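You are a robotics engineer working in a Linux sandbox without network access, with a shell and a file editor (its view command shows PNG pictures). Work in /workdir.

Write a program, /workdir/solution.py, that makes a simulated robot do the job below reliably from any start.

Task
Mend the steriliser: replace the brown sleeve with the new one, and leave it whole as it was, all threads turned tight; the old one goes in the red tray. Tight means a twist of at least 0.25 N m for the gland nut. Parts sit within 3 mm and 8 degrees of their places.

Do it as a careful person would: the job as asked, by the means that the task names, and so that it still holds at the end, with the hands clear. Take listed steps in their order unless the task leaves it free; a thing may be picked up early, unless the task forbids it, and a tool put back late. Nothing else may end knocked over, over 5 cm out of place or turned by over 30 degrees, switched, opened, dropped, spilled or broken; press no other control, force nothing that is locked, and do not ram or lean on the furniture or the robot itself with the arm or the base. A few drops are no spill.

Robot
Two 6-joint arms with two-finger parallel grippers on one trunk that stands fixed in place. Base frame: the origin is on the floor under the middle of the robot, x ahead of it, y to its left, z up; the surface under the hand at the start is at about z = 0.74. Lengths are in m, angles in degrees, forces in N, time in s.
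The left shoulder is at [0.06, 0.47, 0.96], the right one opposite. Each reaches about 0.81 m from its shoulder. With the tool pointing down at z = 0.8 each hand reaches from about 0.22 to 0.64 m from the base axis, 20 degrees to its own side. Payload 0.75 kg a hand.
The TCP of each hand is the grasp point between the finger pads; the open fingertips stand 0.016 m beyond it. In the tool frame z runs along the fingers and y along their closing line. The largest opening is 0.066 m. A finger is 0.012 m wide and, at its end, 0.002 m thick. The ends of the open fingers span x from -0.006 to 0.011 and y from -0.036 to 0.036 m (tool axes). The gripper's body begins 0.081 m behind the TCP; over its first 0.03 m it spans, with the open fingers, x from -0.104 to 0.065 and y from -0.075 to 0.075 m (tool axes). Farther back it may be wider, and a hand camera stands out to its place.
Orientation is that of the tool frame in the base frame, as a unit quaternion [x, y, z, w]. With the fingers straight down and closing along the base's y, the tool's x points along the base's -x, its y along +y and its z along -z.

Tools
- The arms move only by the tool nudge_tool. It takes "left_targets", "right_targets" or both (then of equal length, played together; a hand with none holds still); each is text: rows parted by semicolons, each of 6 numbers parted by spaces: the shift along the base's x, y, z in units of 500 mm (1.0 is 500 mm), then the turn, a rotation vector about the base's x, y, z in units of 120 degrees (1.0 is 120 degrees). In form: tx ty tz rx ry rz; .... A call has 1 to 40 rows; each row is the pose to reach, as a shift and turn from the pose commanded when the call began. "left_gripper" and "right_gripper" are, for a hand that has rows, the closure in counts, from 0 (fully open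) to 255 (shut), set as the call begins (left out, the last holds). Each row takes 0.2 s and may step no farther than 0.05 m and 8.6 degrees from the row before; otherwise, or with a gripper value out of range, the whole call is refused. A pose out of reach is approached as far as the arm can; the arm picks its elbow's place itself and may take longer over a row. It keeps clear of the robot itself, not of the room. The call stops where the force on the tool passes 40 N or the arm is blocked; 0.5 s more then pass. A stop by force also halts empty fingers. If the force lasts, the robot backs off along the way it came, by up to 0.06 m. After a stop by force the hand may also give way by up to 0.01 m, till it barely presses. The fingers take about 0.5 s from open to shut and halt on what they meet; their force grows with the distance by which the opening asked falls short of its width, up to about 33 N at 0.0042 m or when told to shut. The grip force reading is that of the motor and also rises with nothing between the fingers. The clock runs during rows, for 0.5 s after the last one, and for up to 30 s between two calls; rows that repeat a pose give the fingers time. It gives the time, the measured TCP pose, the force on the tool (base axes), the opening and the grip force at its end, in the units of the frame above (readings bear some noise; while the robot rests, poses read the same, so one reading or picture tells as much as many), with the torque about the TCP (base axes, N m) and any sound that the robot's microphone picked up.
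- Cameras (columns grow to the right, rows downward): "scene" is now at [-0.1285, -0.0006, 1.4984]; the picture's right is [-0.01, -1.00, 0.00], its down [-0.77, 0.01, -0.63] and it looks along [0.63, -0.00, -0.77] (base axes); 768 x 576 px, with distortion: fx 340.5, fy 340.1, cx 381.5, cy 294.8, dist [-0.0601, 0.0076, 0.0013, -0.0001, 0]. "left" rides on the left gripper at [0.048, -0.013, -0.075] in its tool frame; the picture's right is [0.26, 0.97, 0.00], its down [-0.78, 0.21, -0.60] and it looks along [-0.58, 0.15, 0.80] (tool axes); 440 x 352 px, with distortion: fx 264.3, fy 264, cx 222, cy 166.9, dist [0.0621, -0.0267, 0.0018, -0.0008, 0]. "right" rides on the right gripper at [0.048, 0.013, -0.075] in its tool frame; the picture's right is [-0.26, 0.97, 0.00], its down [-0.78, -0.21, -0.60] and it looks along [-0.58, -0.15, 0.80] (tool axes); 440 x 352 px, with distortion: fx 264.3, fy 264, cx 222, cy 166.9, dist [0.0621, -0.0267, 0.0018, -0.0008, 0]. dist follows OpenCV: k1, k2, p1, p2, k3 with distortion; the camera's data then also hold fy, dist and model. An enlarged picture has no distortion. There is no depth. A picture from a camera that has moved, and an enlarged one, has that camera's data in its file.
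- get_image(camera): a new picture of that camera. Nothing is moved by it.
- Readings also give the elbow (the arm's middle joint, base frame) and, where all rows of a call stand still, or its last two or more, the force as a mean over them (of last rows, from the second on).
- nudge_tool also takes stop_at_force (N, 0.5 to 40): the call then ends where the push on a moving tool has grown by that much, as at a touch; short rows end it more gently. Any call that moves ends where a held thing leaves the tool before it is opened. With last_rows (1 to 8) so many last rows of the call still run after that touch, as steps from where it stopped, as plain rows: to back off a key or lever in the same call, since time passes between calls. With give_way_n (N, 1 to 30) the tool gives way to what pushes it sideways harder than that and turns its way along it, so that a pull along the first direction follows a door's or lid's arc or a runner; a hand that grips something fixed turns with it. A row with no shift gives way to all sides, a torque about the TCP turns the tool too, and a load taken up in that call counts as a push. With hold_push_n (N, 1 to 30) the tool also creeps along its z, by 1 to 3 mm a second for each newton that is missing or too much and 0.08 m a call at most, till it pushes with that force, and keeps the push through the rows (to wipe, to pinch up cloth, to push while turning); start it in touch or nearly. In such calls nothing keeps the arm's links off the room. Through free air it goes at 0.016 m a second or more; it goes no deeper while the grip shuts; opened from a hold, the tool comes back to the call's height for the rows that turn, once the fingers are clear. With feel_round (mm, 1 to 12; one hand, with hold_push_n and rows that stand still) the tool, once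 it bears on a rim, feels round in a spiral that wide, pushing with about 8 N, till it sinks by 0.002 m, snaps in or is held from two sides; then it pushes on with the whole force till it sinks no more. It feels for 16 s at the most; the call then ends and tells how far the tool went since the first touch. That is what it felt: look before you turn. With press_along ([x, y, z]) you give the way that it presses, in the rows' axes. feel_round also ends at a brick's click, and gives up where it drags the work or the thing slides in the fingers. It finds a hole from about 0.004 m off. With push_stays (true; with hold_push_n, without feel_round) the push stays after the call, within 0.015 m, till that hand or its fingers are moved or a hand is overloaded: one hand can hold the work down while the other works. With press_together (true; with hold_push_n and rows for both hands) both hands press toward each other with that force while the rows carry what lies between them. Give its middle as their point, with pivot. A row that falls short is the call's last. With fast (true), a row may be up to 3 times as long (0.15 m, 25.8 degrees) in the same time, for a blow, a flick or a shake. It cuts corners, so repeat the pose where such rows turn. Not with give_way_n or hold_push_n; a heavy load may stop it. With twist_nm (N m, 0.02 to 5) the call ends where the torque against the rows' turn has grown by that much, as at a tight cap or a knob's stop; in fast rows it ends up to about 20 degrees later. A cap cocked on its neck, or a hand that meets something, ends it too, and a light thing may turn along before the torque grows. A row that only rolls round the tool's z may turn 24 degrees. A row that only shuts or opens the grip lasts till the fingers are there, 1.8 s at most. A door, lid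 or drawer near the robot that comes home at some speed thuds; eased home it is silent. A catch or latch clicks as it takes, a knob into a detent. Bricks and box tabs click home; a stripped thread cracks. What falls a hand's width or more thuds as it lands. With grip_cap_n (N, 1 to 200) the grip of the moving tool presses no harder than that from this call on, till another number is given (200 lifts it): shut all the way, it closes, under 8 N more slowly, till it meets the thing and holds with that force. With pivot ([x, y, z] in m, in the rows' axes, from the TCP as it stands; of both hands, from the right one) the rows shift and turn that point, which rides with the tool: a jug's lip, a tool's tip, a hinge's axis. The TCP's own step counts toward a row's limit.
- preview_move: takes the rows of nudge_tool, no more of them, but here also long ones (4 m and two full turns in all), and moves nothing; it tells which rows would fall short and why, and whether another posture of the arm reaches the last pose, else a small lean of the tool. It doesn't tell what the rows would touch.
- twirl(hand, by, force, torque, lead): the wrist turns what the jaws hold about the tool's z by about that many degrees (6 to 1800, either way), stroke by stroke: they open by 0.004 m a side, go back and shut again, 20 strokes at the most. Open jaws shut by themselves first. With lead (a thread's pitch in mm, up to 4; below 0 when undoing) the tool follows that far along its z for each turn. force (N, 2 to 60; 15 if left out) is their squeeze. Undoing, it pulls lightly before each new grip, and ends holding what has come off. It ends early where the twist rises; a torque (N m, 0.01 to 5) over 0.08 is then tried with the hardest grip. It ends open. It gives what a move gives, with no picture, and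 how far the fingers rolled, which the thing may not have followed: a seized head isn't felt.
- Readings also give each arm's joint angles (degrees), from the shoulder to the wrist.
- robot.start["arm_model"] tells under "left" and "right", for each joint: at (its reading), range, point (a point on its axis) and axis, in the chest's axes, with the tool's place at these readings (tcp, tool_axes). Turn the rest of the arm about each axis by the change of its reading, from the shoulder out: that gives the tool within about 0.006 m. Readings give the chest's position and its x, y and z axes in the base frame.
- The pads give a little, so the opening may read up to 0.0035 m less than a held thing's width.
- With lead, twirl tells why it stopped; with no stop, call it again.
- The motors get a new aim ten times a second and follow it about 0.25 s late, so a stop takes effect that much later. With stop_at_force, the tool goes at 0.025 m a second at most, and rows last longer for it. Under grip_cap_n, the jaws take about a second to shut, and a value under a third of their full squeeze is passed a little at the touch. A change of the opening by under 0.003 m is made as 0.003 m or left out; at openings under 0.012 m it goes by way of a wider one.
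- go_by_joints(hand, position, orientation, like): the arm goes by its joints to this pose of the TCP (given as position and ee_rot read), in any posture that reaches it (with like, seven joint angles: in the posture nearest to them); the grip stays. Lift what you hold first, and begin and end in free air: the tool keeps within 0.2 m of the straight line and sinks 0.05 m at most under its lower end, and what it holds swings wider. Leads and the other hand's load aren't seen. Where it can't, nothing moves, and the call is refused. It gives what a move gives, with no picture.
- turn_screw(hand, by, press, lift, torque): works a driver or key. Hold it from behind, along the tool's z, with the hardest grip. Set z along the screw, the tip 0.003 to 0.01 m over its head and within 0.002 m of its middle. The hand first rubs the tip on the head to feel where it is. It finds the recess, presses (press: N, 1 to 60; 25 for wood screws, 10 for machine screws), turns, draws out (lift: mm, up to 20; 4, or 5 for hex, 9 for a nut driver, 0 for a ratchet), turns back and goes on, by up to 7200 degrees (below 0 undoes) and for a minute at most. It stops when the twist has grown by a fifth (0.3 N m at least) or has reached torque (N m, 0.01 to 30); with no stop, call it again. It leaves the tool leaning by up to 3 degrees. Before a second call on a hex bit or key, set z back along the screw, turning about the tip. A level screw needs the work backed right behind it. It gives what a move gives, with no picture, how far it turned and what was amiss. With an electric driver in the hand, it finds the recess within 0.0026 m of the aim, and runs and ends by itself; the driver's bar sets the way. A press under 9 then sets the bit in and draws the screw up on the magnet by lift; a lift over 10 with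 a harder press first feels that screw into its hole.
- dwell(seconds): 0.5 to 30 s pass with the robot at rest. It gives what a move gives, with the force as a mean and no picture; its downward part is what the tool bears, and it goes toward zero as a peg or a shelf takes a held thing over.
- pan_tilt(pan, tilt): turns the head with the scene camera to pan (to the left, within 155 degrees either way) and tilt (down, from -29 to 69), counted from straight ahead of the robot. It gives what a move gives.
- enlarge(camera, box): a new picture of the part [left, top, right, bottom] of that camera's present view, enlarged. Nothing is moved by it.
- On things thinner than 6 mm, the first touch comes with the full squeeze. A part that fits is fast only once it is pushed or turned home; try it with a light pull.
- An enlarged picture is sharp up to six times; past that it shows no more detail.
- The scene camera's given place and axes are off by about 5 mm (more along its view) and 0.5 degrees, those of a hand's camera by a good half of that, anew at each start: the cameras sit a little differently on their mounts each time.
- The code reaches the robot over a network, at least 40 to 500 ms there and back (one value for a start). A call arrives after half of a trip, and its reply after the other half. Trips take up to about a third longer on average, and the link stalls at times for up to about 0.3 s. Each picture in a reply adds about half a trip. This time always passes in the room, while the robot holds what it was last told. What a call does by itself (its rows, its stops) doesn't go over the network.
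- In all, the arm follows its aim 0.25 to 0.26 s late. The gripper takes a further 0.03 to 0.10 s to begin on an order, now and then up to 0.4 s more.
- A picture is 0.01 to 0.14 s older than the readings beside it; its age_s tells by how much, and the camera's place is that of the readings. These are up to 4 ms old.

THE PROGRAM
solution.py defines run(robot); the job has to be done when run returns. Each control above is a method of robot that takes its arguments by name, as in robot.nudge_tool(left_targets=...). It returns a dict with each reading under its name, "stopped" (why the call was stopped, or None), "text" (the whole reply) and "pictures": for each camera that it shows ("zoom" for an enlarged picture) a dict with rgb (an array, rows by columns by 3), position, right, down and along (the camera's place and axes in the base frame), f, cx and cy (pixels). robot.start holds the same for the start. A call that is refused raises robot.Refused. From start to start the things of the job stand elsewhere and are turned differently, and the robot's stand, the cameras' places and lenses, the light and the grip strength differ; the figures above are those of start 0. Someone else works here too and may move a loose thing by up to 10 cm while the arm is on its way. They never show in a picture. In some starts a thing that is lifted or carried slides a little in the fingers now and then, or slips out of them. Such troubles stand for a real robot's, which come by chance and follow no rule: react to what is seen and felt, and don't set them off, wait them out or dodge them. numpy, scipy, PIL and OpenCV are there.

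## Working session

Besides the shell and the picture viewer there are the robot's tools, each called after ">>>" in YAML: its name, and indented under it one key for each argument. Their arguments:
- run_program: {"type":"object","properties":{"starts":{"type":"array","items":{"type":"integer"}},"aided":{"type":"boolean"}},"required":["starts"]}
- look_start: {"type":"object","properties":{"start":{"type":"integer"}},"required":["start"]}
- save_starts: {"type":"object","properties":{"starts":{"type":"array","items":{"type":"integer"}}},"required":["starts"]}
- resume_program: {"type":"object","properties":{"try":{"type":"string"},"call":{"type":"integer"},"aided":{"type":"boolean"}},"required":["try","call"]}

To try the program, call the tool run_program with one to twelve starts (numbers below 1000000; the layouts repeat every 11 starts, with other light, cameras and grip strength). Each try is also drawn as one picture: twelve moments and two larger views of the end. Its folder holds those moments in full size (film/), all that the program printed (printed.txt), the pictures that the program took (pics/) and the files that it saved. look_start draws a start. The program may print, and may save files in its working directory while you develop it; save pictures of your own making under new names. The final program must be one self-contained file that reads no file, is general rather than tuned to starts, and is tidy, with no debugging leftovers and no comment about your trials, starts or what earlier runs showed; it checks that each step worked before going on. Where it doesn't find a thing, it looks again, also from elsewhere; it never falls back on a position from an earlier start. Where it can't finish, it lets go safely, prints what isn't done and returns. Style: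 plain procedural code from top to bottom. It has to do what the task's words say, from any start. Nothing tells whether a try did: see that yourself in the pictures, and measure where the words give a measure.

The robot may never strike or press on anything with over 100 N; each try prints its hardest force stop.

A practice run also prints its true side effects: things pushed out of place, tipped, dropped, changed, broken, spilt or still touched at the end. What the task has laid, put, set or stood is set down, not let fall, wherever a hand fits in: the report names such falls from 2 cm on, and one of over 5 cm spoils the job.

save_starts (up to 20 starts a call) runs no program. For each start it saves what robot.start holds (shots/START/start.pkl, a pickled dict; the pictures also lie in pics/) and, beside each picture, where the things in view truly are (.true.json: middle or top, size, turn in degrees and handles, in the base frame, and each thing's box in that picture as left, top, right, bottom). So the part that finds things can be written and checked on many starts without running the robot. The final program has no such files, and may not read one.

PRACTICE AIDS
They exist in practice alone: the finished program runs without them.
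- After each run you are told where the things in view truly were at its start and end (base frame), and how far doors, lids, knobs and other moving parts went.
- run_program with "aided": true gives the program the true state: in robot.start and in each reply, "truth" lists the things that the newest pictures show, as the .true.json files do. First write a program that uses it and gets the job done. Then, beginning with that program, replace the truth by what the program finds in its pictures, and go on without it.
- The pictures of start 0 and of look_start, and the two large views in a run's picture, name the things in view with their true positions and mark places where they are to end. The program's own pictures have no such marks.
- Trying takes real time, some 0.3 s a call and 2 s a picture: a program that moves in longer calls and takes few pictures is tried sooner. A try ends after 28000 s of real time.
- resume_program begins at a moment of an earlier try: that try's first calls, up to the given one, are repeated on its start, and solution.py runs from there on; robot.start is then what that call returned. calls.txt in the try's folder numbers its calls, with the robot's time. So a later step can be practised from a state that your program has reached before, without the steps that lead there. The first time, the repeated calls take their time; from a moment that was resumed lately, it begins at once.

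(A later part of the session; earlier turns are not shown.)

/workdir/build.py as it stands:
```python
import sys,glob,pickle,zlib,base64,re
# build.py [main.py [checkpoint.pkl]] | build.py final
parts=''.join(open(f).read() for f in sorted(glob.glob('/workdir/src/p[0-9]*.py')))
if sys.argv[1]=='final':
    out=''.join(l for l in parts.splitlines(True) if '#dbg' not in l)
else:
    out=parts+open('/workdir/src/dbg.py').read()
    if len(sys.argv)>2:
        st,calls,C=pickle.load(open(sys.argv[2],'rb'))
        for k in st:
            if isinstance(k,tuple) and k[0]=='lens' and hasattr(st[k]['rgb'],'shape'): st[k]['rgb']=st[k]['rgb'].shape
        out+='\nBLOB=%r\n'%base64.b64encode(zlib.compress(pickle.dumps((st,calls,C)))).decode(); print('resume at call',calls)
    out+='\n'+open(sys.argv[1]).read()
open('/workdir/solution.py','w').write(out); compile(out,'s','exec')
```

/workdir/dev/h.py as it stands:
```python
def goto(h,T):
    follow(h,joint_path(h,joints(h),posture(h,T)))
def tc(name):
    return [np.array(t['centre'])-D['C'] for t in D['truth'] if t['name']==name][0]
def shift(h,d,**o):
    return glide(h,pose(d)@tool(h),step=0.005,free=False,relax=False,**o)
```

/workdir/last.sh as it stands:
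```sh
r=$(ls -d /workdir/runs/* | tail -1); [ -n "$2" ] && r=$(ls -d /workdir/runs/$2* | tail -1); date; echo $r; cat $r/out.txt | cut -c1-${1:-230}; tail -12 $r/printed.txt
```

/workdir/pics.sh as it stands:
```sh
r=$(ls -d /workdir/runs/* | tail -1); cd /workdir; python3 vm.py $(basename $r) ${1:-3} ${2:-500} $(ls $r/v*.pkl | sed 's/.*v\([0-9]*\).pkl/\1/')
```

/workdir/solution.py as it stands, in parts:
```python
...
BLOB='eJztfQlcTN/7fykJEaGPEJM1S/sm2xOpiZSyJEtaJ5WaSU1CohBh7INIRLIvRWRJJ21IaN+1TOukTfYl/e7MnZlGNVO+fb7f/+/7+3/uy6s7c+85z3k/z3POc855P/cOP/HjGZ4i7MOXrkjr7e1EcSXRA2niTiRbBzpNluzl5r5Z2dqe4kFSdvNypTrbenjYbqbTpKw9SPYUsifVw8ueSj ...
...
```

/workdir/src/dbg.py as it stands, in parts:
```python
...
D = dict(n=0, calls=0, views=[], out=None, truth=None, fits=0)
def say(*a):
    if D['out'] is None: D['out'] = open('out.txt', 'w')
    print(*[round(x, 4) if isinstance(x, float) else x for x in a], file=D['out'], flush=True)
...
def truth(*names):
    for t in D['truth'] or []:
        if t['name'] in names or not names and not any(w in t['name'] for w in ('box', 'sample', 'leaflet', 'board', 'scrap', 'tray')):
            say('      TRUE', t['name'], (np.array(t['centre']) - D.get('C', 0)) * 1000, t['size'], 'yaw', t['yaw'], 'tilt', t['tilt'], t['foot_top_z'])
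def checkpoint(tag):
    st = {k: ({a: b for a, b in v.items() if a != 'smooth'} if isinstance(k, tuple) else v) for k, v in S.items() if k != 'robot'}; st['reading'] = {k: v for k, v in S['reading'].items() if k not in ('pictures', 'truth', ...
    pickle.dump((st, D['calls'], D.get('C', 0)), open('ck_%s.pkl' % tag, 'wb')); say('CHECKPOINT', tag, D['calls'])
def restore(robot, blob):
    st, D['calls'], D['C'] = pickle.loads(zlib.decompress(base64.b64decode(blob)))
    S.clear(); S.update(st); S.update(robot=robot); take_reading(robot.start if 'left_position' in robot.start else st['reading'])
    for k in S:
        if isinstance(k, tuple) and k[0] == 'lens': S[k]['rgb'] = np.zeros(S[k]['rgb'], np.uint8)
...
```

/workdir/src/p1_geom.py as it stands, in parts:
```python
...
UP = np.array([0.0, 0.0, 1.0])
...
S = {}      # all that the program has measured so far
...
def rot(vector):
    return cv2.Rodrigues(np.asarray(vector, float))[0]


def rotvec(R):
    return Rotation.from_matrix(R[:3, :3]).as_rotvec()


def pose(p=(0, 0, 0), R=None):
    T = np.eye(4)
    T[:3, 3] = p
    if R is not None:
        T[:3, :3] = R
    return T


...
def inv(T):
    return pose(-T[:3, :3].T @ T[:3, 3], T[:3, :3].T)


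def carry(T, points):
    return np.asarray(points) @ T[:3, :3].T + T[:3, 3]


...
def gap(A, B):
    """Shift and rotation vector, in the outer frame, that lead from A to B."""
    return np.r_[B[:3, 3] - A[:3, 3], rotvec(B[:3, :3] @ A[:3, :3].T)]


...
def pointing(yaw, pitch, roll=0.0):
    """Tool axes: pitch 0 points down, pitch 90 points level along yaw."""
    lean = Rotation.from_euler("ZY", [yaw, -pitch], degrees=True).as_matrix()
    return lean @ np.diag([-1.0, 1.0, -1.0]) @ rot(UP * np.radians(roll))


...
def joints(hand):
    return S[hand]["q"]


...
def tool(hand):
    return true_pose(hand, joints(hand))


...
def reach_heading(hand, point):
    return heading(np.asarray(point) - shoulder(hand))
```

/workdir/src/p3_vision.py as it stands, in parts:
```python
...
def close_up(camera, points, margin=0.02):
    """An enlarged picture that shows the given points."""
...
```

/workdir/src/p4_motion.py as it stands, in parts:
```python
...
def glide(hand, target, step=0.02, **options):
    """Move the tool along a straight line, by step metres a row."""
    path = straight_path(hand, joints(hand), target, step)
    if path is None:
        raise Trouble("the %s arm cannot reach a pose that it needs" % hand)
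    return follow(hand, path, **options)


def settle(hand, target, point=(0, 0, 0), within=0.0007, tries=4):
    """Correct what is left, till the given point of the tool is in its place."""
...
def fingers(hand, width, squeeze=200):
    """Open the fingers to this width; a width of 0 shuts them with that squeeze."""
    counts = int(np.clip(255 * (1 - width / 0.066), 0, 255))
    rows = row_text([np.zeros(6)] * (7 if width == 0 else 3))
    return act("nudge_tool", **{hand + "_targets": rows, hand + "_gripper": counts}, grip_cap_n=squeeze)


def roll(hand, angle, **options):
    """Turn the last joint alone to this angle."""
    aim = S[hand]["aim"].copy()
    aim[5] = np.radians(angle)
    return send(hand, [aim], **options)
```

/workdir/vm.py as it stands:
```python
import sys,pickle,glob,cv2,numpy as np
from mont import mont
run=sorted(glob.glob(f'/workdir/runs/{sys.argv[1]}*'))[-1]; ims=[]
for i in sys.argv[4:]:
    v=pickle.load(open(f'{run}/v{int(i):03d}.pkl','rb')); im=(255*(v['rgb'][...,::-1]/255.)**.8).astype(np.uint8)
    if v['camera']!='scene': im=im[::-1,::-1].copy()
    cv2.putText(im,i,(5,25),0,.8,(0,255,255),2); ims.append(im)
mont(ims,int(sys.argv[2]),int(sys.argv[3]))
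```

```bash
cd /workdir && sh last.sh 250; sh pics.sh 4 330
```

```text
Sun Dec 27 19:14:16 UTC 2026
/workdir/runs/020_start2
  #223 t460 nudge_ l  p [  1.3   0.4 164.2] F [1.1, -2.0, 1.9] Tz 0.01 o 0.0443 27.4
      TRUE gland nut [  2.   1. 159.] [0.046, 0.046, 0.026] yaw -52.0 tilt 0 [0.896, 0.922]
      TRUE lamp chamber [ 1.  0. 72.] [0.13, 0.1, 0.145] yaw -89.0 tilt 0 [0.75, 0.895]
  #225 t463 nudge_ l  p [  0.1  -0.6 160.5] F [2.0, -0.5, 7.9] Tz 0.02 o 0.0443 27.3
      TRUE gland nut [  1.   0. 156.] [0.046, 0.046, 0.026] yaw -52.0 tilt 0 [0.893, 0.919]
      TRUE lamp chamber [ 1.  0. 72.] [0.13, 0.1, 0.145] yaw -89.0 tilt 0 [0.75, 0.895]
  #227 t465 nudge_ l  p [  0.2  -0.6 160.4] F [0.6, -2.5, 13.3] Tz 0.04 o 0.0443 26.7
      TRUE gland nut [  1.   0. 156.] [0.046, 0.046, 0.026] yaw -52.0 tilt 0 [0.893, 0.919]
      TRUE lamp chamber [ 1.  0. 72.] [0.13, 0.1, 0.145] yaw -89.0 tilt 0 [0.75, 0.895]
  #229 t468 nudge_ l  p [ -3.2  -6.2 158.2] F [1.2, -1.3, 0.6] Tz 0.03 o 0.0 21.2 stopped in row 6 (left hand): the held thing left the tool; the commanded pose is now the measured one
  #230 t470 go_by_ l  p [ -3.2  -6.3 158.2] F [-2.5, 1.9, -1.3] Tz 0.01 o 0.0 21.1
      TRUE gland nut [ 14.  25. 156.] [0.046, 0.046, 0.026] yaw -61.0 tilt 0 [0.893, 0.919]
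      TRUE lamp chamber [14. 25. 72.] [0.13, 0.1, 0.145] yaw -72.0 tilt 0 [0.75, 0.895]
  #232 t473 nudge_ l {'twist_nm': 0.3} p [ -4.6  -7.7 157.9] F [2.7, -3.2, 3.4] Tz 0.02 o 0.0 21.7
  #233 t475 nudge_ l {'twist_nm': 0.3} p [ -3.6  -7.3 158.2] F [-1.3, 1.5, -0.8] Tz 0.0 o 0.0 20.7
[  39.98   30.43   74.99   -0.59   76.06 -159.15] [-0.1, -0.1, 0.0]
      TRUE gland nut [ 14.  25. 156.] [0.046, 0.046, 0.026] yaw -29.0 tilt 0 [0.893, 0.919]
      TRUE lamp chamber [14. 25. 72.] [0.13, 0.1, 0.145] yaw -72.0 tilt 0 [0.75, 0.895]
  #235 t478 nudge_ l {'left_gripper': 23, 'grip_cap_n': 200} p [ -7.7 -13.1 158.8] F [-3.5, -3.2, 0.9] Tz 0.03 o 0.0595 0.1
  #236 t480 nudge_ l  p [ -2.6  -7.5 158.8] F [2.5, -0.7, -0.3] Tz 0.03 o 0.0602 0.0
  #237 t482 nudge_ l  p [ -2.7  -7.8 158.1] F [0.0, 0.4, -0.2] Tz -0.01 o 0.0602 0.1
  #238 t484 nudge_ l  p [ -2.7  -6.9 158.5] F [-2.9, 2.1, -0.6] Tz 0.04 o 0.0602 0.0
  #239 t485 nudge_ l  p [ -2.2  -7.  156.1] F [1.4, -1.2, 3.0] Tz 0.02 o 0.0602 0.1
CHECKPOINT s0 239
  #240 t488 nudge_ l {'left_gripper': 255, 'grip_cap_n': 200} p [ -3.1  -6.1 153.5] F [0.7, 0.1, 0.4] Tz 0.02 o 0.0 21.1
  #241 t490 nudge_ l {'twist_nm': 0.3} p [ -3.5  -5.9 153. ] F [0.2, -0.4, 0.9] Tz 0.01 o 0.0 21.4
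  #242 t493 nudge_ l {'twist_nm': 0.3} p [ -3.8  -5.8 152.5] F [1.9, -0.8, 1.2] Tz 0.0 o 0.0 21.4
  #243 t494 nudge_ l {'twist_nm': 0.3} p [ -3.5  -5.6 152.3] F [-1.5, 1.1, 1.1] Tz -0.01 o 0.0 21.0
[  39.86   30.78   75.56   -0.68   75.45 -159.13] [0.02, 0.02, -0.01]
      TRUE gland nut [ 14.  53. 156.] [0.046, 0.046, 0.026] yaw -118.0 tilt 0 [0.893, 0.919]
      TRUE lamp chamber [14. 53. 72.] [0.13, 0.1, 0.145] yaw -73.0 tilt 0 [0.75, 0.895]
  #245 t497 nudge_ l {'left_gripper': 23, 'grip_cap_n': 200} p [ -5.6  -7.7 152.2] F [-1.7, -0.6, 1.7] Tz 0.06 o 0.0597 0.0
  #246 t499 nudge_ l  p [ -3.5  -6.6 152.3] F [2.0, -2.3, 0.6] Tz -0.04 o 0.0599 0.1
  #247 t501 nudge_ l  p [ -3.6  -6.2 152. ] F [0.1, -1.2, 0.8] Tz 0.0 o 0.0599 0.1
  #248 t503 nudge_ l  p [ -3.4  -5.7 152. ] F [0.0, -1.1, -0.1] Tz 0.01 o 0.0599 0.1
  #249 t504 nudge_ l  p [ -3.5  -5.4 147.7] F [-1.3, 1.8, 0.1] Tz 0.01 o 0.0599 0.0
CHECKPOINT s1 249
  #250 t507 nudge_ l {'left_gripper': 255, 'grip_cap_n': 200} p [ -3.5  -5.2 147. ] F [-0.1, 0.7, 1.6] Tz 0.02 o 0.0 19.9
  #251 t509 nudge_ l {'twist_nm': 0.3} p [ -3.5  -5.5 146.5] F [-1.2, 0.7, -0.3] Tz 0.06 o 0.0 20.5
  #252 t511 nudge_ l {'twist_nm': 0.3} p [ -3.8  -4.9 145.8] F [-1.3, 0.1, 0.2] Tz -0.02 o 0.0 20.4
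  #253 t513 nudge_ l {'twist_nm': 0.3} p [ -4.2  -4.9 145.6] F [0.4, 0.1, 0.4] Tz 0.01 o 0.0 20.3
[  39.85   31.36   75.92   -0.66   75.03 -159.61] [0.08, 0.03, 0.01]
      TRUE gland nut [ 12.  58. 155.] [0.046, 0.046, 0.026] yaw -177.0 tilt 0 [0.892, 0.918]
      TRUE lamp chamber [12. 58. 72.] [0.13, 0.1, 0.145] yaw -74.0 tilt 0 [0.75, 0.895]
  #255 t516 nudge_ l {'left_gripper': 23, 'grip_cap_n': 200} p [ -5.1  -7.1 145.4] F [0.6, -3.2, 2.8] Tz 0.03 o 0.0593 0.0
  #256 t518 nudge_ l  p [ -4.6  -5.1 145.3] F [0.6, -1.0, 0.1] Tz 0.01 o 0.0597 0.1
  #257 t520 nudge_ l  p [ -5.1  -5.  145. ] F [-0.9, 0.8, 1.0] Tz 0.0 o 0.0597 0.0
  #258 t521 nudge_ l  p [ -4.9  -4.7 145. ] F [-2.7, 1.9, -0.6] Tz -0.01 o 0.0597 0.0
CHECKPOINT s2 258
  #259 t524 nudge_ l {'left_gripper': 255, 'grip_cap_n': 200} p [ -4.5  -4.5 144.5] F [1.6, -1.5, 1.2] Tz -0.01 o 0.0 21.6
  #260 t526 nudge_ l {'twist_nm': 0.3} p [ -4.5  -4.2 144.3] F [-0.7, 1.7, 0.3] Tz 0.02 o 0.0 21.5
  #261 t529 nudge_ l {'twist_nm': 0.3} p [ -4.9  -4.5 144.2] F [-0.5, -0.2, 1.8] Tz -0.02 o 0.0 21.2
  #262 t530 nudge_ l {'twist_nm': 0.3} p [ -4.8  -4.4 144.1] F [-1.9, 1.2, -0.6] Tz 0.0 o 0.0 21.0
[  39.9    31.45   76.07   -0.8    75.   -159.16] [-0.02, 0.02, 0.0]
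      TRUE gland nut [ 10.  63. 155.] [0.046, 0.046, 0.026] yaw 114.0 tilt 0 [0.892, 0.918]
      TRUE lamp chamber [10. 63. 72.] [0.13, 0.1, 0.145] yaw -75.0 tilt 0 [0.75, 0.895]
  #264 t533 nudge_ l {'left_gripper': 23, 'grip_cap_n': 200} p [ -5.4  -5.3 144.3] F [-0.7, 0.6, 1.2] Tz -0.01 o 0.0595 0.0
  #265 t535 nudge_ l  p [ -5.2  -4.3 144.1] F [-4.5, 3.4, -1.0] Tz -0.01 o 0.0597 0.0
  #266 t537 nudge_ l  p [ -4.3  -5.3 144.1] F [-1.7, 1.1, 0.1] Tz -0.01 o 0.0597 0.1
  #267 t539 nudge_ l  p [ -4.6  -4.6 144. ] F [-2.6, 3.2, -1.3] Tz -0.01 o 0.0597 0.0
CHECKPOINT s3 267
  #268 t542 nudge_ l {'left_gripper': 255, 'grip_cap_n': 200} p [ -4.9  -4.7 143.9] F [-1.4, 0.8, -0.4] Tz -0.02 o 0.0 21.1
  #269 t544 nudge_ l {'twist_nm': 0.3} p [ -4.2  -5.1 143.7] F [-0.2, -0.1, 0.3] Tz 0.01 o 0.0 21.2
  #270 t546 nudge_ l {'twist_nm': 0.3} p [ -4.8  -4.2 143.5] F [-2.4, 1.2, -0.4] Tz 0.02 o 0.0 20.8
  #271 t548 nudge_ l {'twist_nm': 0.3} p [ -4.7  -4.1 143.5] F [-1.9, 0.7, 0.1] Tz 0.02 o 0.0 21.2
[  39.82   31.59   75.92   -0.68   75.2  -159.27] [-0.07, -0.04, 0.02]
      TRUE gland nut [ 10.  63. 155.] [0.046, 0.046, 0.026] yaw 58.0 tilt 0 [0.892, 0.918]
      TRUE lamp chamber [10. 63. 72.] [0.13, 0.1, 0.145] yaw -75.0 tilt 0 [0.75, 0.895]
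  #273 t550 nudge_ l {'left_gripper': 23, 'grip_cap_n': 200} p [ -5.3  -5.1 143.7] F [-3.8, 1.8, -1.1] Tz 0.03 o 0.06 0.2
  #274 t553 nudge_ l  p [ -4.9  -5.1 143.8] F [1.6, -1.3, 0.5] Tz -0.04 o 0.06 0.1
  #275 t555 nudge_ l  p [ -4.   -5.1 143.6] F [0.7, -0.8, 0.8] Tz 0.02 o 0.06 0.2
  #276 t556 nudge_ l  p [ -4.   -4.1 143.6] F [0.8, -1.4, 0.2] Tz 0.01 o 0.06 0.0
CHECKPOINT s4 276
  #277 t560 nudge_ l {'left_gripper': 255, 'grip_cap_n': 200} p [ -4.4  -4.4 143.3] F [0.2, -0.2, 0.1] Tz -0.01 o 0.0 19.7
  #278 t562 nudge_ l {'twist_nm': 0.3} p [ -4.7  -4.1 143.4] F [-2.8, 3.2, -0.5] Tz 0.04 o 0.0 19.5
  #279 t564 nudge_ l {'twist_nm': 0.3} p [ -4.3  -4.1 143.4] F [-1.0, 0.4, -0.2] Tz 0.04 o 0.0 19.2
  #280 t565 nudge_ l {'twist_nm': 0.3} p [ -4.3  -4.5 143.4] F [0.2, 0.8, -0.2] Tz 0.0 o 0.0 19.1
[  39.81   31.61   75.93   -0.64   75.02 -159.4 ] [-0.07, -0.05, 0.0]
      TRUE gland nut [ 10.  63. 154.] [0.046, 0.046, 0.026] yaw 4.0 tilt 0 [0.891, 0.917]
      TRUE lamp chamber [10. 63. 72.] [0.13, 0.1, 0.145] yaw -75.0 tilt 0 [0.75, 0.895]
  #282 t568 nudge_ l {'left_gripper': 23, 'grip_cap_n': 200} p [ -5.2  -5.5 143.3] F [0.2, -0.9, 2.1] Tz -0.03 o 0.0595 0.1
  #283 t570 nudge_ l  p [ -4.7  -5.2 143.3] F [1.3, -1.1, -0.1] Tz -0.01 o 0.0597 0.1
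  #284 t573 nudge_ l  p [ -4.3  -4.6 143.3] F [0.2, 0.2, -0.4] Tz -0.01 o 0.0597 0.1
  #285 t574 nudge_ l  p [ -4.4  -4.8 143. ] F [2.6, -2.1, 1.0] Tz -0.01 o 0.0597 0.0
CHECKPOINT s5 285
  #286 t577 nudge_ l {'left_gripper': 255, 'grip_cap_n': 200} p [ -4.2  -4.5 143. ] F [-1.9, 1.4, -0.4] Tz -0.03 o 0.0 21.0
```

View /workdir/pics/m.png

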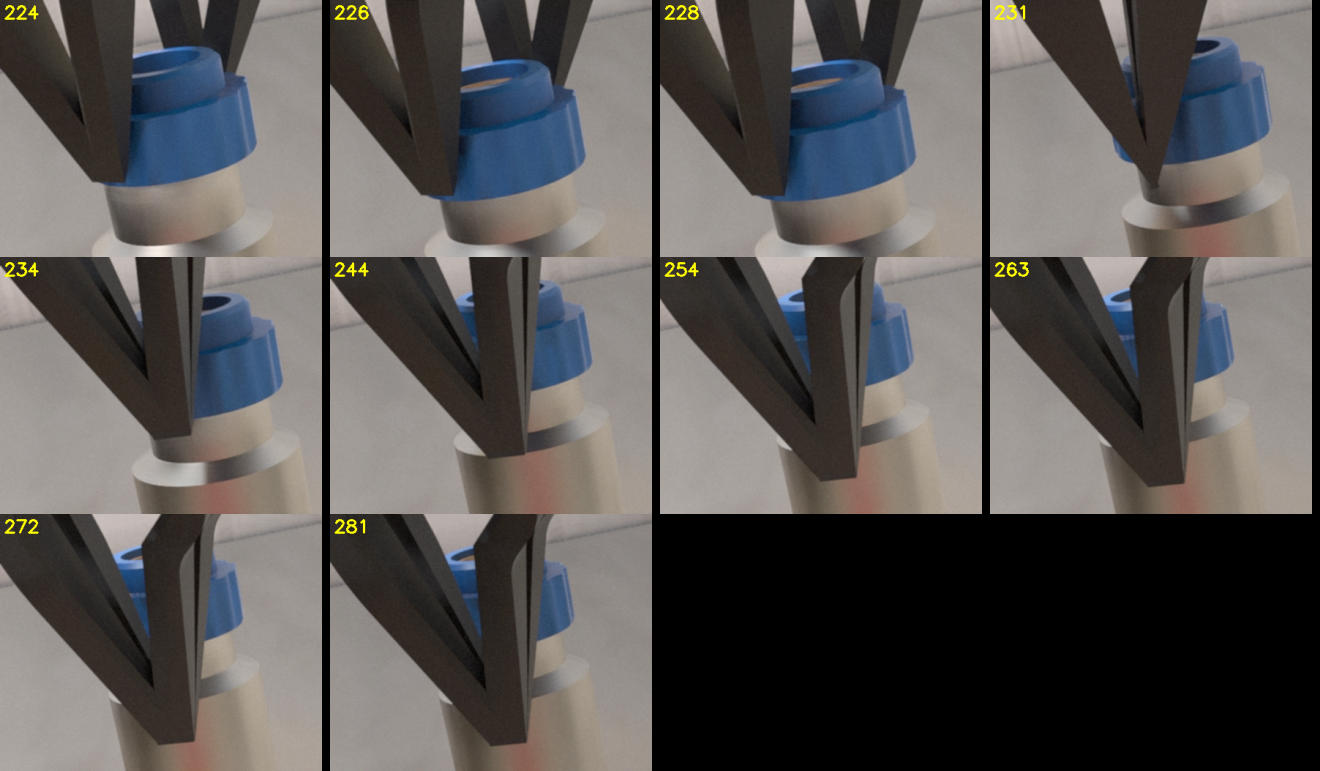

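```bash
cd /workdir && sed -n '215,235p' runs/020_start2/calls.txt | cut -c1-400; grep -v "^ *#" runs/017_start2/out.txt | head -0; sh last.sh 200 017 | head -40
```

```text
215 441.4 s get_image
216 444.4 s nudge_tool
217 446.2 s nudge_tool
218 448.9 s nudge_tool
219 452.2 s nudge_tool
220 454.9 s nudge_tool
221 457.3 s nudge_tool
222 457.8 s enlarge
223 460.1 s nudge_tool
224 460.6 s enlarge
225 462.7 s nudge_tool
226 463.1 s enlarge
227 465.1 s nudge_tool
228 465.6 s enlarge
229 468.5 s nudge_tool
230 469.7 s go_by_joints
231 470.2 s enlarge
232 472.9 s nudge_tool
233 475.1 s nudge_tool
234 475.7 s enlarge
235 477.9 s nudge_tool
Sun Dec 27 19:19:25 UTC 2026
/workdir/runs/017_start2
  #121 t264 go_by_ l  p [ -2.4   1.3 145.1] F [-0.5, 1.1, 0.5] Tz 0.0 o 0.0657 0.0
settle left [ 2.39 -1.32  7.91] [ 0.07 -0.4  -0.48] [ 0.  -1.  -0.5  0.  -0.2  0. ] 1.0
  #122 t266 nudge_ l  p [  0.3  -0.6 151. ] F [-1.0, 1.0, -1.7] Tz 0.04 o 0.0657 0.1
settle left [-0.28  0.62  1.98] [0.02 0.12 0.12] [-0.03 -1.08 -0.55  0.03 -0.01  0.02] 1.0666
  #123 t268 nudge_ l  p [  1.4  -0.9 154. ] F [2.3, -2.2, 0.2] Tz 0.0 o 0.0657 0.0
settle left [-1.4   0.92 -1.04] [0.23 0.04 0.12] [ 0.01 -1.16 -0.32 -0.05 -0.08  0.14] 1.1268
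  #124 t270 nudge_ l  p [ -0.6   0.9 150.8] F [4.2, -3.5, 0.6] Tz -0.01 o 0.0657 0.0
settle left [ 0.61 -0.88  2.21] [-0.17 -0.06  0.12] [ 0.01 -1.18 -0.52 -0.    0.05  0.18] 1.1405
  #125 t272 nudge_ l  p [ -0.1  -0.4 153.3] F [-0.3, 0.3, -1.2] Tz 0.0 o 0.0657 0.1
  #126 t274 nudge_ l  p [  0.2  -1.4 153.9] F [1.4, 0.0, -0.7] Tz -0.01 o 0.0657 0.0
  #127 t275 nudge_ l  p [  0.7  -1.  154.4] F [-1.9, 2.1, -1.8] Tz 0.0 o 0.0657 0.1
  #128 t278 nudge_ l {'left_gripper': 255, 'grip_cap_n': 200} p [  0.4  -1.6 154.6] F [-4.5, 2.2, -1.6] Tz 0.11 o 0.0446 26.7
  #129 t280 nudge_ l  p [ -0.   -1.2 155.1] F [-1.3, 1.0, 5.4] Tz -0.09 o 0.0446 26.3
  #130 t282 nudge_ l  p [ -0.1  -3.3 156. ] F [1.2, -2.4, 0.1] Tz -0.04 o 0.0446 27.2
  #131 t283 nudge_ l  p [  0.9  -2.9 156.3] F [3.5, -4.0, 2.2] Tz -0.05 o 0.0446 26.7
      TRUE gland nut [  1.   0. 152.] [0.046, 0.046, 0.026] yaw -132.0 tilt 0 [0.889, 0.915]
      TRUE lamp chamber [ 1.  0. 72.] [0.13, 0.1, 0.145] yaw -90.0 tilt 0 [0.75, 0.895]
  #133 t286 nudge_ l {'left_gripper': 23, 'grip_cap_n': 200} p [  1.2  -2.5 156.4] F [0.0, 1.8, -1.4] Tz 0.01 o 0.0597 0.1
  #134 t289 nudge_ l  p [  1.2  -2.3 156.3] F [1.2, -0.5, -1.3] Tz -0.02 o 0.0597 0.0
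  #135 t291 nudge_ l  p [  1.4  -1.8 156.4] F [0.8, -0.7, -0.9] Tz -0.02 o 0.0597 0.0
  #136 t292 nudge_ l  p [  1.1  -2.1 156.5] F [-1.4, 0.2, 0.0] Tz -0.02 o 0.0597 0.1
  #137 t295 nudge_ l {'left_gripper': 255, 'grip_cap_n': 200} p [  1.   -2.2 156.5] F [0.2, -0.2, 0.0] Tz 0.02 o 0.045 26.8
  #138 t297 nudge_ l  p [ -0.   -1.3 157.1] F [-4.4, 3.3, 2.1] Tz -0.04 o 0.0448 26.9
  #139 t299 nudge_ l  p [  0.2  -2.7 157.8] F [-0.4, -0.9, 2.2] Tz -0.07 o 0.0448 26.6
  #140 t301 nudge_ l  p [  0.8  -2.6 157.9] F [-0.4, -0.6, 5.2] Tz 0.0 o 0.0448 26.5
      TRUE gland nut [  1.   0. 153.] [0.046, 0.046, 0.026] yaw -173.0 tilt 0 [0.89, 0.917]
      TRUE lamp chamber [ 1.  0. 72.] [0.13, 0.1, 0.145] yaw -90.0 tilt 0 [0.75, 0.895]
  #142 t303 nudge_ l {'left_gripper': 23, 'grip_cap_n': 200} p [  1.1  -2.9 157.9] F [2.1, -1.6, 0.4] Tz 0.0 o 0.0599 0.0
  #143 t306 nudge_ l  p [  0.7  -3.1 157.9] F [2.5, -2.4, 1.1] Tz 0.03 o 0.0599 0.1
  #144 t308 nudge_ l  p [  0.7  -2.5 157.9] F [2.0, -1.3, 0.5] Tz 0.0 o 0.0599 0.1
  #145 t310 nudge_ l  p [  1.1  -2.1 157.8] F [-1.6, 1.0, -0.1] Tz 0.03 o 0.0599 0.1
  #146 t312 nudge_ l {'left_gripper': 255, 'grip_cap_n': 200} p [  1.3  -2.4 157.9] F [-0.7, 0.8, -1.0] Tz 0.0 o 0.0446 27.8
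  #147 t314 nudge_ l  p [  0.2  -1.1 158.4] F [-5.5, 3.4, 0.6] Tz -0.05 o 0.0446 26.8
  #148 t317 nudge_ l  p [ -0.   -3.1 159.2] F [1.6, -2.1, 7.2] Tz -0.02 o 0.0446 27.0
  #149 t318 nudge_ l  p [  0.8  -3.1 159.5] F [-1.4, -0.8, 0.5] Tz -0.01 o 0.0446 27.1
      TRUE gland nut [  1.   0. 155.] [0.046, 0.046, 0.026] yaw 147.0 tilt 0 [0.892, 0.918]
      TRUE lamp chamber [ 1.  0. 72.] [0.13, 0.1, 0.145] yaw -90.0 tilt 0 [0.75, 0.895]
  #151 t321 nudge_ l  p [ -0.8  -1.6 162.4] F [-6.5, 4.4, -20.8] Tz -0.04 o 0.0445 26.9
```

```bash
cd /workdir && cat dev/h.py > dev/m14.py && cat >> dev/m14.py <<'EOF'
def run(robot):
    restore(robot,BLOB)
    h='left'; yaw=reach_heading(h,(0,0,0))
    T=pose((0.001,0,0.175),pointing(yaw,0))
    def look():
        close_up('right',[(0,0,.13),(0,0,.18)],.01); truth('gland nut','lamp chamber'); say('nut in tool',carry(inv(tool(h)),tc('gland nut'))*1000,'q',np.degrees(joints(h)), S['reading']['left_torque'])
    for z in (.165,.161,.158):
        T[2,3]=z; glide(h,T,step=.003,free=False,relax=False)
    look()
    for a in range(20,161,20):
        r=roll(h,a); look()
        if r['stopped']: break
EOF
python3 build.py dev/m14.py runs/019_start2/ck_nutover.pkl
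```

```text
resume at call 222
```

>>> resume_program:
  try: "019_start2"
  call: 222
  aided: true

```text
start 2: the program ran to its end; ended at 475 s after 13 calls; force stops 0; side effects: none; picture: runs/021_start2/film.png
truly, at the start (base frame, m): new sleeve middle [0.538, 0.267, 0.823], turned 131.0 degrees; gland nut middle [0.436, 0.16, 0.9], turned -90.0 degrees; lamp cover middle [0.436, 0.16, 0.921], turned -90.0 degrees; scrap top [0.406, -0.035, 0.754], turned -90.0 degrees; lamp chamber middle [0.436, 0.16, 0.822], turned -90.0 degrees; red tray middle [0.406, -0.035, 0.765], turned -90.0 degrees; beige work board middle [0.391, 0.16, 0.775], turned -90.0 degrees; blue water sample middle [0.396, -0.195, 0.754], turned -178.0 degrees; steriliser leaflet middle [0.706, 0.232, 0.873], turned -88.0 degrees; brown sample box left front ear middle [0.309, -0.282, 0.741], turned to -0.0 degrees (shut 90.0, open 0.0); brown sample box left side middle [0.399, -0.282, 0.741], turned to 0.0 degrees (shut 90.0, open 0.0); brown sample box left back ear middle [0.487, -0.282, 0.741], turned to 0.0 degrees (shut 90.0, open 0.0)
truly, at the end (base frame, m): new sleeve middle [0.538, 0.267, 0.823], turned 131.0 degrees; lamp tube middle [0.361, 0.335, 0.824], turned -74.0 degrees; gland nut middle [0.457, 0.174, 0.906], turned -47.0 degrees; lamp cover middle [0.309, 0.22, 0.766], turned -96.0 degrees; brown sleeve middle [0.457, 0.174, 0.842], turned -78.0 degrees; scrap top [0.406, -0.035, 0.754], turned -90.0 degrees; lamp chamber middle [0.457, 0.174, 0.822], turned -79.0 degrees; beige work board middle [0.391, 0.16, 0.775], turned -90.0 degrees; red tray middle [0.406, -0.035, 0.765], turned -90.0 degrees; blue water sample middle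 [0.396, -0.195, 0.754], turned -178.0 degrees; steriliser leaflet middle [0.706, 0.232, 0.873], turned -88.0 degrees; brown sample box left side middle [0.399, -0.282, 0.741], turned to 0.0 degrees (shut 90.0, open 0.0); brown sample box left back ear middle [0.487, -0.282, 0.741], turned to 0.0 degrees (shut 90.0, open 0.0); brown sample box left front ear middle [0.309, -0.282, 0.741], turned to -0.0 degrees (shut 90.0, open 0.0); brown sample box left lid wing middle [0.573, -0.292, 0.741], turned to 0.0 degrees (shut 90.0, open 0.0); brown sample box middle [0.399, -0.385, 0.741], turned -90.0 degrees
truly, parts that move: brown sample box left front ear turns from 90 (shut) to 0 (open) degrees: -0 at the start, -0 to -0 on the way, -0 at the end; brown sample box left side turns from 90 (shut) to 0 (open) degrees: 0 at the start, 0 to 0 on the way, 0 at the end; brown sample box left back ear turns from 90 (shut) to 0 (open) degrees: 0 at the start, 0 to 0 on the way, 0 at the end; brown sample box left lid wing turns from 90 (shut) to 0 (open) degrees: 0 at the start, 0 to 0 on the way, 0 at the end
```

```bash
cd /workdir && sh last.sh 250; sh pics.sh 4 330
```

```text
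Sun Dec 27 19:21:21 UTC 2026
/workdir/runs/021_start2
  #223 t460 nudge_ l  p [  1.2   0.3 164.8] F [1.4, -1.7, 1.8] Tz 0.01 o 0.0443 27.4
  #224 t462 nudge_ l  p [ -0.1  -0.5 160.3] F [1.7, -1.8, 6.8] Tz -0.03 o 0.0443 27.3
  #225 t464 nudge_ l  p [ -0.   -0.5 160.2] F [0.6, -2.7, 13.3] Tz 0.01 o 0.0443 26.7
      TRUE gland nut [  1.   1. 156.] [0.046, 0.046, 0.026] yaw -53.0 tilt 0 [0.893, 0.919]
      TRUE lamp chamber [ 1.  0. 72.] [0.13, 0.1, 0.145] yaw -89.0 tilt 0 [0.75, 0.895]
nut in tool [0.2  1.84 4.19] q [39.06 30.48 74.51 -0.49 77.16 -0.65] [0.2, 0.2, 0.01]
  #227 t466 nudge_ l  p [ -1.4  -1.3 159.3] F [-3.2, 0.5, 10.6] Tz -0.48 o 0.0443 26.9
      TRUE gland nut [  3.  -1. 156.] [0.046, 0.046, 0.026] yaw -48.0 tilt 0 [0.893, 0.919]
      TRUE lamp chamber [ 3. -1. 72.] [0.13, 0.1, 0.145] yaw -87.0 tilt 0 [0.75, 0.895]
nut in tool [-4.    1.96  3.29] q [39.22 30.38 74.86 -0.45 76.87 17.6 ] [-0.19, 0.06, -0.48]
  #229 t468 nudge_ l  p [ -3.2  -3.7 158.9] F [-4.5, -0.3, 7.8] Tz -0.3 o 0.042 26.6
      TRUE gland nut [  8.  -2. 156.] [0.046, 0.046, 0.026] yaw -44.0 tilt 0 [0.893, 0.919]
      TRUE lamp chamber [ 8. -2. 72.] [0.13, 0.1, 0.145] yaw -82.0 tilt 0 [0.75, 0.895]
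nut in tool [-11.14   1.79   2.87] q [39.48 30.38 74.93 -0.26 76.73 38.81] [-0.19, -0.07, -0.3]
  #231 t470 nudge_ l  p [ -4.1  -6.5 158.7] F [-5.7, -0.6, 2.7] Tz -0.18 o 0.0372 26.4
      TRUE gland nut [ 12.   0. 156.] [0.046, 0.046, 0.026] yaw -41.0 tilt 0 [0.893, 0.919]
      TRUE lamp chamber [12.  0. 72.] [0.13, 0.1, 0.145] yaw -80.0 tilt 0 [0.75, 0.895]
nut in tool [-17.33   0.77   2.63] q [39.73 30.5  74.77 -0.06 76.63 59.03] [-0.18, -0.09, -0.18]
  #233 t473 nudge_ l  p [ -4.2  -6.9 157.7] F [-1.1, 0.3, 0.1] Tz 0.01 o 0.0 20.7 stopped in row 1 (left hand): the held thing left the tool; the commanded pose is now the measured one
  #234 t474 go_by_ l  p [ -4.1  -6.9 157.8] F [-2.9, 1.5, 0.1] Tz 0.01 o 0.0 21.0
      TRUE gland nut [ 21.  14. 156.] [0.046, 0.046, 0.026] yaw -47.0 tilt 0 [0.893, 0.919]
      TRUE lamp chamber [21. 14. 72.] [0.13, 0.1, 0.145] yaw -79.0 tilt 0 [0.75, 0.895]
nut in tool [-32.63  -0.03   1.55] q [39.73 30.57 74.82  0.03 76.46 79.44] [-0.13, -0.02, 0.01]
```

```bash
cd /workdir && cat dev/h.py > dev/m15.py && cat >> dev/m15.py <<'EOF'
def run(robot):
    restore(robot,BLOB)
    h='left'; yaw=reach_heading(h,(0,0,0))
    T=pose((0.001,0,0.175),pointing(yaw,0))
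    def look():
        close_up('right',[(0,0,.13),(0,0,.18)],.01); truth('gland nut','lamp chamber'); say('nut in tool',carry(inv(tool(h)),tc('gland nut'))*1000,'q',np.degrees(joints(h)), S['reading']['left_torque'])
    roll(h,160); T[:3,:3]=T[:3,:3]@rot(UP*rotvec(inv(T)@tool(h))[2]); say(gap(tool(h),T))
    for z in (.165,.161,.159):
        T[2,3]=z; glide(h,T,step=.003,free=False,relax=False)
    look()
    for i in range(6):
        for a in (0,-160):
            r=roll(h,a,twist_nm=0.12); look()
            if r['stopped']: break
        if r['stopped']: break
        fingers(h,0.06); roll(h,160); 
        shift(h,(0,0,-.0015))
        fingers(h,0)
        checkpoint('s%d'%i)
    checkpoint('snug')
EOF
python3 build.py dev/m15.py runs/019_start2/ck_nutover.pkl
```

```text
resume at call 222
```

>>> resume_program:
  try: "019_start2"
  call: 222
  aided: true

```text
start 2: the program ran to its end; ended at 536 s after 45 calls; force stops 0; side effects: uv nut is still touched; picture: runs/022_start2/film.png
truly, at the start (base frame, m): new sleeve middle [0.538, 0.267, 0.823], turned 131.0 degrees; gland nut middle [0.436, 0.16, 0.9], turned -90.0 degrees; lamp cover middle [0.436, 0.16, 0.921], turned -90.0 degrees; scrap top [0.406, -0.035, 0.754], turned -90.0 degrees; lamp chamber middle [0.436, 0.16, 0.822], turned -90.0 degrees; red tray middle [0.406, -0.035, 0.765], turned -90.0 degrees; beige work board middle [0.391, 0.16, 0.775], turned -90.0 degrees; blue water sample middle [0.396, -0.195, 0.754], turned -178.0 degrees; steriliser leaflet middle [0.706, 0.232, 0.873], turned -88.0 degrees; brown sample box left front ear middle [0.309, -0.282, 0.741], turned to -0.0 degrees (shut 90.0, open 0.0); brown sample box left side middle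 [0.399, -0.282, 0.741], turned to 0.0 degrees (shut 90.0, open 0.0); brown sample box left back ear middle [0.487, -0.282, 0.741], turned to 0.0 degrees (shut 90.0, open 0.0)
truly, at the end (base frame, m): new sleeve middle [0.538, 0.267, 0.823], turned 131.0 degrees; lamp tube middle [0.361, 0.335, 0.824], turned -74.0 degrees; gland nut middle [0.435, 0.164, 0.9], turned 98.0 degrees; lamp cover middle [0.309, 0.22, 0.766], turned -96.0 degrees; brown sleeve middle [0.436, 0.164, 0.842], turned -89.0 degrees; scrap top [0.406, -0.035, 0.754], turned -90.0 degrees; lamp chamber middle [0.435, 0.164, 0.822], turned -92.0 degrees; beige work board middle [0.391, 0.16, 0.775], turned -90.0 degrees; red tray middle [0.406, -0.035, 0.765], turned -90.0 degrees; blue water sample middle [0.396, -0.195, 0.754], turned -178.0 degrees; steriliser leaflet middle [0.706, 0.232, 0.873], turned -88.0 degrees; brown sample box left side middle [0.399, -0.282, 0.741], turned to 0.0 degrees (shut 90.0, open 0.0); brown sample box left back ear middle [0.487, -0.282, 0.741], turned to 0.0 degrees (shut 90.0, open 0.0); brown sample box left front ear middle [0.309, -0.282, 0.741], turned to -0.0 degrees (shut 90.0, open 0.0); brown sample box left lid wing middle [0.573, -0.292, 0.741], turned to 0.0 degrees (shut 90.0, open 0.0); brown sample box middle [0.399, -0.385, 0.741], turned -90.0 degrees
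truly, parts that move: brown sample box left front ear turns from 90 (shut) to 0 (open) degrees: -0 at the start, -0 to -0 on the way, -0 at the end; brown sample box left side turns from 90 (shut) to 0 (open) degrees: 0 at the start, 0 to 0 on the way, 0 at the end; brown sample box left back ear turns from 90 (shut) to 0 (open) degrees: 0 at the start, 0 to 0 on the way, 0 at the end; brown sample box left lid wing turns from 90 (shut) to 0 (open) degrees: 0 at the start, 0 to 0 on the way, 0 at the end
```

```bash
cd /workdir && sh last.sh 290 | grep -v "TRUE lamp"; sh pics.sh 4 330
```

```text
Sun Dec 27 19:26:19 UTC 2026
/workdir/runs/022_start2
  #223 t460 nudge_ l  p [ -0.8   0.8 171.5] F [-1.0, 0.8, -0.4] Tz 0.02 o 0.0443 27.4
  #224 t462 nudge_ l  p [ -0.8   0.7 171.6] F [-0.7, 0.9, 0.0] Tz 0.02 o 0.0443 27.5
[ 0.   -0.    0.   -0.01 -0.   -0.  ]
  #225 t464 nudge_ l  p [  0.8  -0.7 170.3] F [-1.2, -0.1, 13.7] Tz -0.03 o 0.0443 26.8
  #226 t466 nudge_ l  p [  0.4  -1.6 160.5] F [0.5, -1.6, 5.9] Tz 0.01 o 0.0443 26.8
  #227 t467 nudge_ l  p [  0.3  -1.4 160.3] F [5.3, -6.6, 3.1] Tz -0.02 o 0.0443 27.1
      TRUE gland nut [  1.   1. 156.] [0.046, 0.046, 0.026] yaw 107.0 tilt 0 [0.893, 0.919]
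nut in tool [-1.77 -1.85  4.34] q [ 39.15  30.28  74.81  -0.53  76.57 159.38] [0.1, 0.31, -0.02]
  #229 t471 nudge_ l {'twist_nm': 0.12} p [ -0.3  -1.  159.7] F [2.4, -2.9, -3.7] Tz 0.07 o 0.0443 27.3
  #230 t472 nudge_ l {'twist_nm': 0.12} p [ -0.3  -0.9 159.6] F [1.6, -2.8, -6.1] Tz 0.05 o 0.0443 26.9
      TRUE gland nut [  1.   1. 155.] [0.046, 0.046, 0.026] yaw -52.0 tilt 0 [0.892, 0.918]
nut in tool [0.19 2.35 4.63] q [39.11 30.26 74.99 -0.48 76.54  0.75] [0.04, 0.08, 0.05]
  #232 t475 nudge_ l {'twist_nm': 0.12} p [ -0.5  -0.5 158.8] F [1.2, -4.0, -7.6] Tz 0.03 o 0.0443 27.2
  #233 t476 nudge_ l {'twist_nm': 0.12} p [ -0.7  -0.6 158.7] F [-1.5, -1.4, -10.2] Tz 0.02 o 0.0443 27.0
      TRUE gland nut [  0.   2. 154.] [0.046, 0.046, 0.026] yaw 148.0 tilt 0 [0.891, 0.917]
nut in tool [-0.13 -2.74  4.7 ] q [  39.17   30.35   75.03   -0.57   76.61 -159.05] [0.05, 0.01, 0.02]
  #235 t480 nudge_ l {'left_gripper': 23, 'grip_cap_n': 200} p [ -0.5  -0.  158.6] F [0.9, -0.3, 0.6] Tz -0.01 o 0.0602 0.1
  #236 t482 nudge_ l  p [  0.4   0.7 158.5] F [2.8, -2.6, 0.6] Tz 0.01 o 0.0602 0.1
  #237 t484 nudge_ l  p [  0.5   1.8 158.9] F [-1.0, -0.1, -1.0] Tz 0.01 o 0.0602 0.1
  #238 t485 nudge_ l  p [  0.6   1.7 159.2] F [0.9, -1.6, -0.5] Tz 0.0 o 0.0602 0.1
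  #239 t487 nudge_ l  p [  0.9   1.1 155.9] F [-1.7, 0.3, 0.9] Tz 0.02 o 0.0602 0.2
  #240 t490 nudge_ l {'left_gripper': 255, 'grip_cap_n': 200} p [ -0.2   0.1 155.5] F [0.3, -2.0, 6.5] Tz -0.02 o 0.0445 26.8
CHECKPOINT s0 240
  #241 t492 nudge_ l {'twist_nm': 0.12} p [ -0.5  -0.  154.9] F [2.2, -3.4, 3.8] Tz 0.06 o 0.0445 27.0
  #242 t493 nudge_ l {'twist_nm': 0.12} p [ -0.5  -0.  154.8] F [-0.4, -0.7, 1.3] Tz 0.07 o 0.0445 26.7
      TRUE gland nut [  0.   2. 153.] [0.046, 0.046, 0.026] yaw -10.0 tilt 0 [0.89, 0.916]
nut in tool [0.85 1.92 1.81] q [39.16 30.55 75.46 -0.77 76.01  0.77] [0.04, -0.1, 0.07]
  #244 t496 nudge_ l {'twist_nm': 0.12} p [ -0.3   0.3 154.1] F [-0.1, -1.2, -1.0] Tz 0.04 o 0.0445 27.3
  #245 t498 nudge_ l {'twist_nm': 0.12} p [ -0.3   0.2 154. ] F [0.1, -2.7, 0.7] Tz 0.06 o 0.0445 27.0
      TRUE gland nut [  0.   2. 152.] [0.046, 0.046, 0.026] yaw -170.0 tilt 0 [0.889, 0.915]
nut in tool [-0.28 -1.83  2.01] q [  39.11   30.62   75.5    -0.68   75.92 -159.3 ] [-0.06, -0.06, 0.06]
  #247 t500 nudge_ l {'left_gripper': 23, 'grip_cap_n': 200} p [  1.    1.6 153.8] F [1.3, -0.4, 0.6] Tz -0.02 o 0.0604 0.0
  #248 t502 nudge_ l  p [  0.5   2.1 153.1] F [1.8, -1.6, 1.1] Tz 0.03 o 0.0604 0.0
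  #249 t504 nudge_ l  p [  0.7   2.1 152.6] F [-0.8, 1.2, 0.7] Tz -0.02 o 0.0604 0.1
  #250 t506 nudge_ l  p [  0.6   2.4 152.5] F [-1.7, 1.9, 0.5] Tz 0.04 o 0.0604 0.0
  #251 t508 nudge_ l  p [  0.9   2.3 149.7] F [1.5, -0.6, 1.9] Tz 0.0 o 0.0604 0.1
  #252 t510 nudge_ l {'left_gripper': 255, 'grip_cap_n': 200} p [ -0.3   1.2 149. ] F [-3.7, 0.5, 3.8] Tz 0.03 o 0.0446 26.6
CHECKPOINT s1 252
  #253 t512 nudge_ l {'twist_nm': 0.12} p [  0.8   0.4 148.4] F [1.9, -2.5, -0.1] Tz 0.07 o 0.0446 27.2
  #254 t514 nudge_ l {'twist_nm': 0.12} p [  0.4  -0.  148.3] F [1.4, -3.1, -0.4] Tz 0.01 o 0.0446 27.0
      TRUE gland nut [  0.   2. 152.] [0.046, 0.046, 0.026] yaw 32.0 tilt 0 [0.889, 0.915]
nut in tool [ 1.54  1.34 -3.67] q [39.07 30.97 76.03 -0.7  74.87  0.78] [-0.2, -0.15, 0.01]
  #256 t517 nudge_ l {'twist_nm': 0.12} p [ -1.7   0.6 147.3] F [-2.7, 0.1, 2.5] Tz 0.08 o 0.0446 27.3
  #257 t518 nudge_ l {'twist_nm': 0.12} p [ -1.7   1.1 147.1] F [-2.4, 1.9, 2.5] Tz 0.05 o 0.0446 27.0
      TRUE gland nut [  0.   3. 151.] [0.046, 0.046, 0.026] yaw -128.0 tilt 0 [0.888, 0.914]
nut in tool [ 1.   -2.4  -3.86] q [  39.2    31.13   76.     -0.85   75.54 -159.16] [-0.14, -0.11, 0.05]
  #259 t521 nudge_ l {'left_gripper': 23, 'grip_cap_n': 200} p [ -1.3   1.6 147.5] F [0.0, -0.8, -0.3] Tz -0.01 o 0.0597 0.1
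  #260 t523 nudge_ l  p [ -0.8   2.4 147. ] F [-0.9, 1.0, 0.8] Tz 0.0 o 0.0597 0.1
  #261 t525 nudge_ l  p [ -0.3   2.9 146.4] F [-0.7, 1.0, 0.9] Tz -0.02 o 0.0597 0.1
  #262 t527 nudge_ l  p [ -0.4   2.9 146.2] F [0.3, 0.3, 1.1] Tz 0.01 o 0.0597 0.1
  #263 t528 nudge_ l  p [  0.1   2.5 145. ] F [0.7, -0.5, 1.8] Tz 0.04 o 0.0597 0.1
  #264 t531 nudge_ l {'left_gripper': 255, 'grip_cap_n': 200} p [ -0.8   2.  143.5] F [3.0, -1.7, 9.8] Tz 0.01 o 0.0431 26.9
CHECKPOINT s2 264
  #265 t534 nudge_ l {'twist_nm': 0.12} p [ -0.2   1.3 142.6] F [-1.0, 1.3, -2.3] Tz -0.2 o 0.0431 26.4 stopped in row 6 (left hand): the torque grew by the amount asked; the commanded pose is now the measured one
  #266 t535 go_by_ l  p [ -0.2   1.3 142.5] F [-1.9, 1.7, -1.9] Tz -0.03 o 0.0431 26.9
      TRUE gland nut [ -1.   4. 150.] [0.046, 0.046, 0.026] yaw 98.0 tilt 0 [0.887, 0.913]
nut in tool [ 1.44  2.45 -7.5 ] q [38.99 31.41 76.45 -0.71 74.51 25.36] [-0.26, 0.01, -0.03]
CHECKPOINT snug 267
```

```bash
cd /workdir && cat dev/h.py > dev/m16.py && cat >> dev/m16.py <<'EOF'
def run(robot):
    restore(robot,BLOB)
    h='left'; yaw=reach_heading(h,(0,0,0))
    def look():
        close_up('right',[(0,0,.13),(0,0,.18)],.01); 
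        y={t['name']:t['yaw'] for t in D['truth']}
        say('     nut in tool',carry(inv(tool(h)),tc('gland nut'))*1000,'q6',np.degrees(joints(h))[5].round(1),'aim',np.degrees(S[h]['aim'][5]).round(1), 'yaws',y['gland nut'],y['lamp chamber'],tc('lamp chamber')*1000,tc('gland nut')[2])
    fingers(h,0.06); close_up('right',[(0,0,.13),(0,0,.18)],.01)
    T=pose(tc('gland nut')*(1,1,0)+(0,-.002,0.1535),pointing(yaw,0)); T[:3,:3]=T[:3,:3]@rot(UP*rotvec(inv(T)@tool(h))[2])
    settle(h,T,tries=3,within=.001); fingers(h,0); look()
    roll(h,60); look()
    for a in range(55,-20,-4):
        r=roll(h,a); look()
        if r['left_torque'][2]>0.42 or r['stopped']: break
    checkpoint('tight')
EOF
python3 build.py dev/m16.py runs/022_start2/ck_s2.pkl
```

```text
resume at call 264
```

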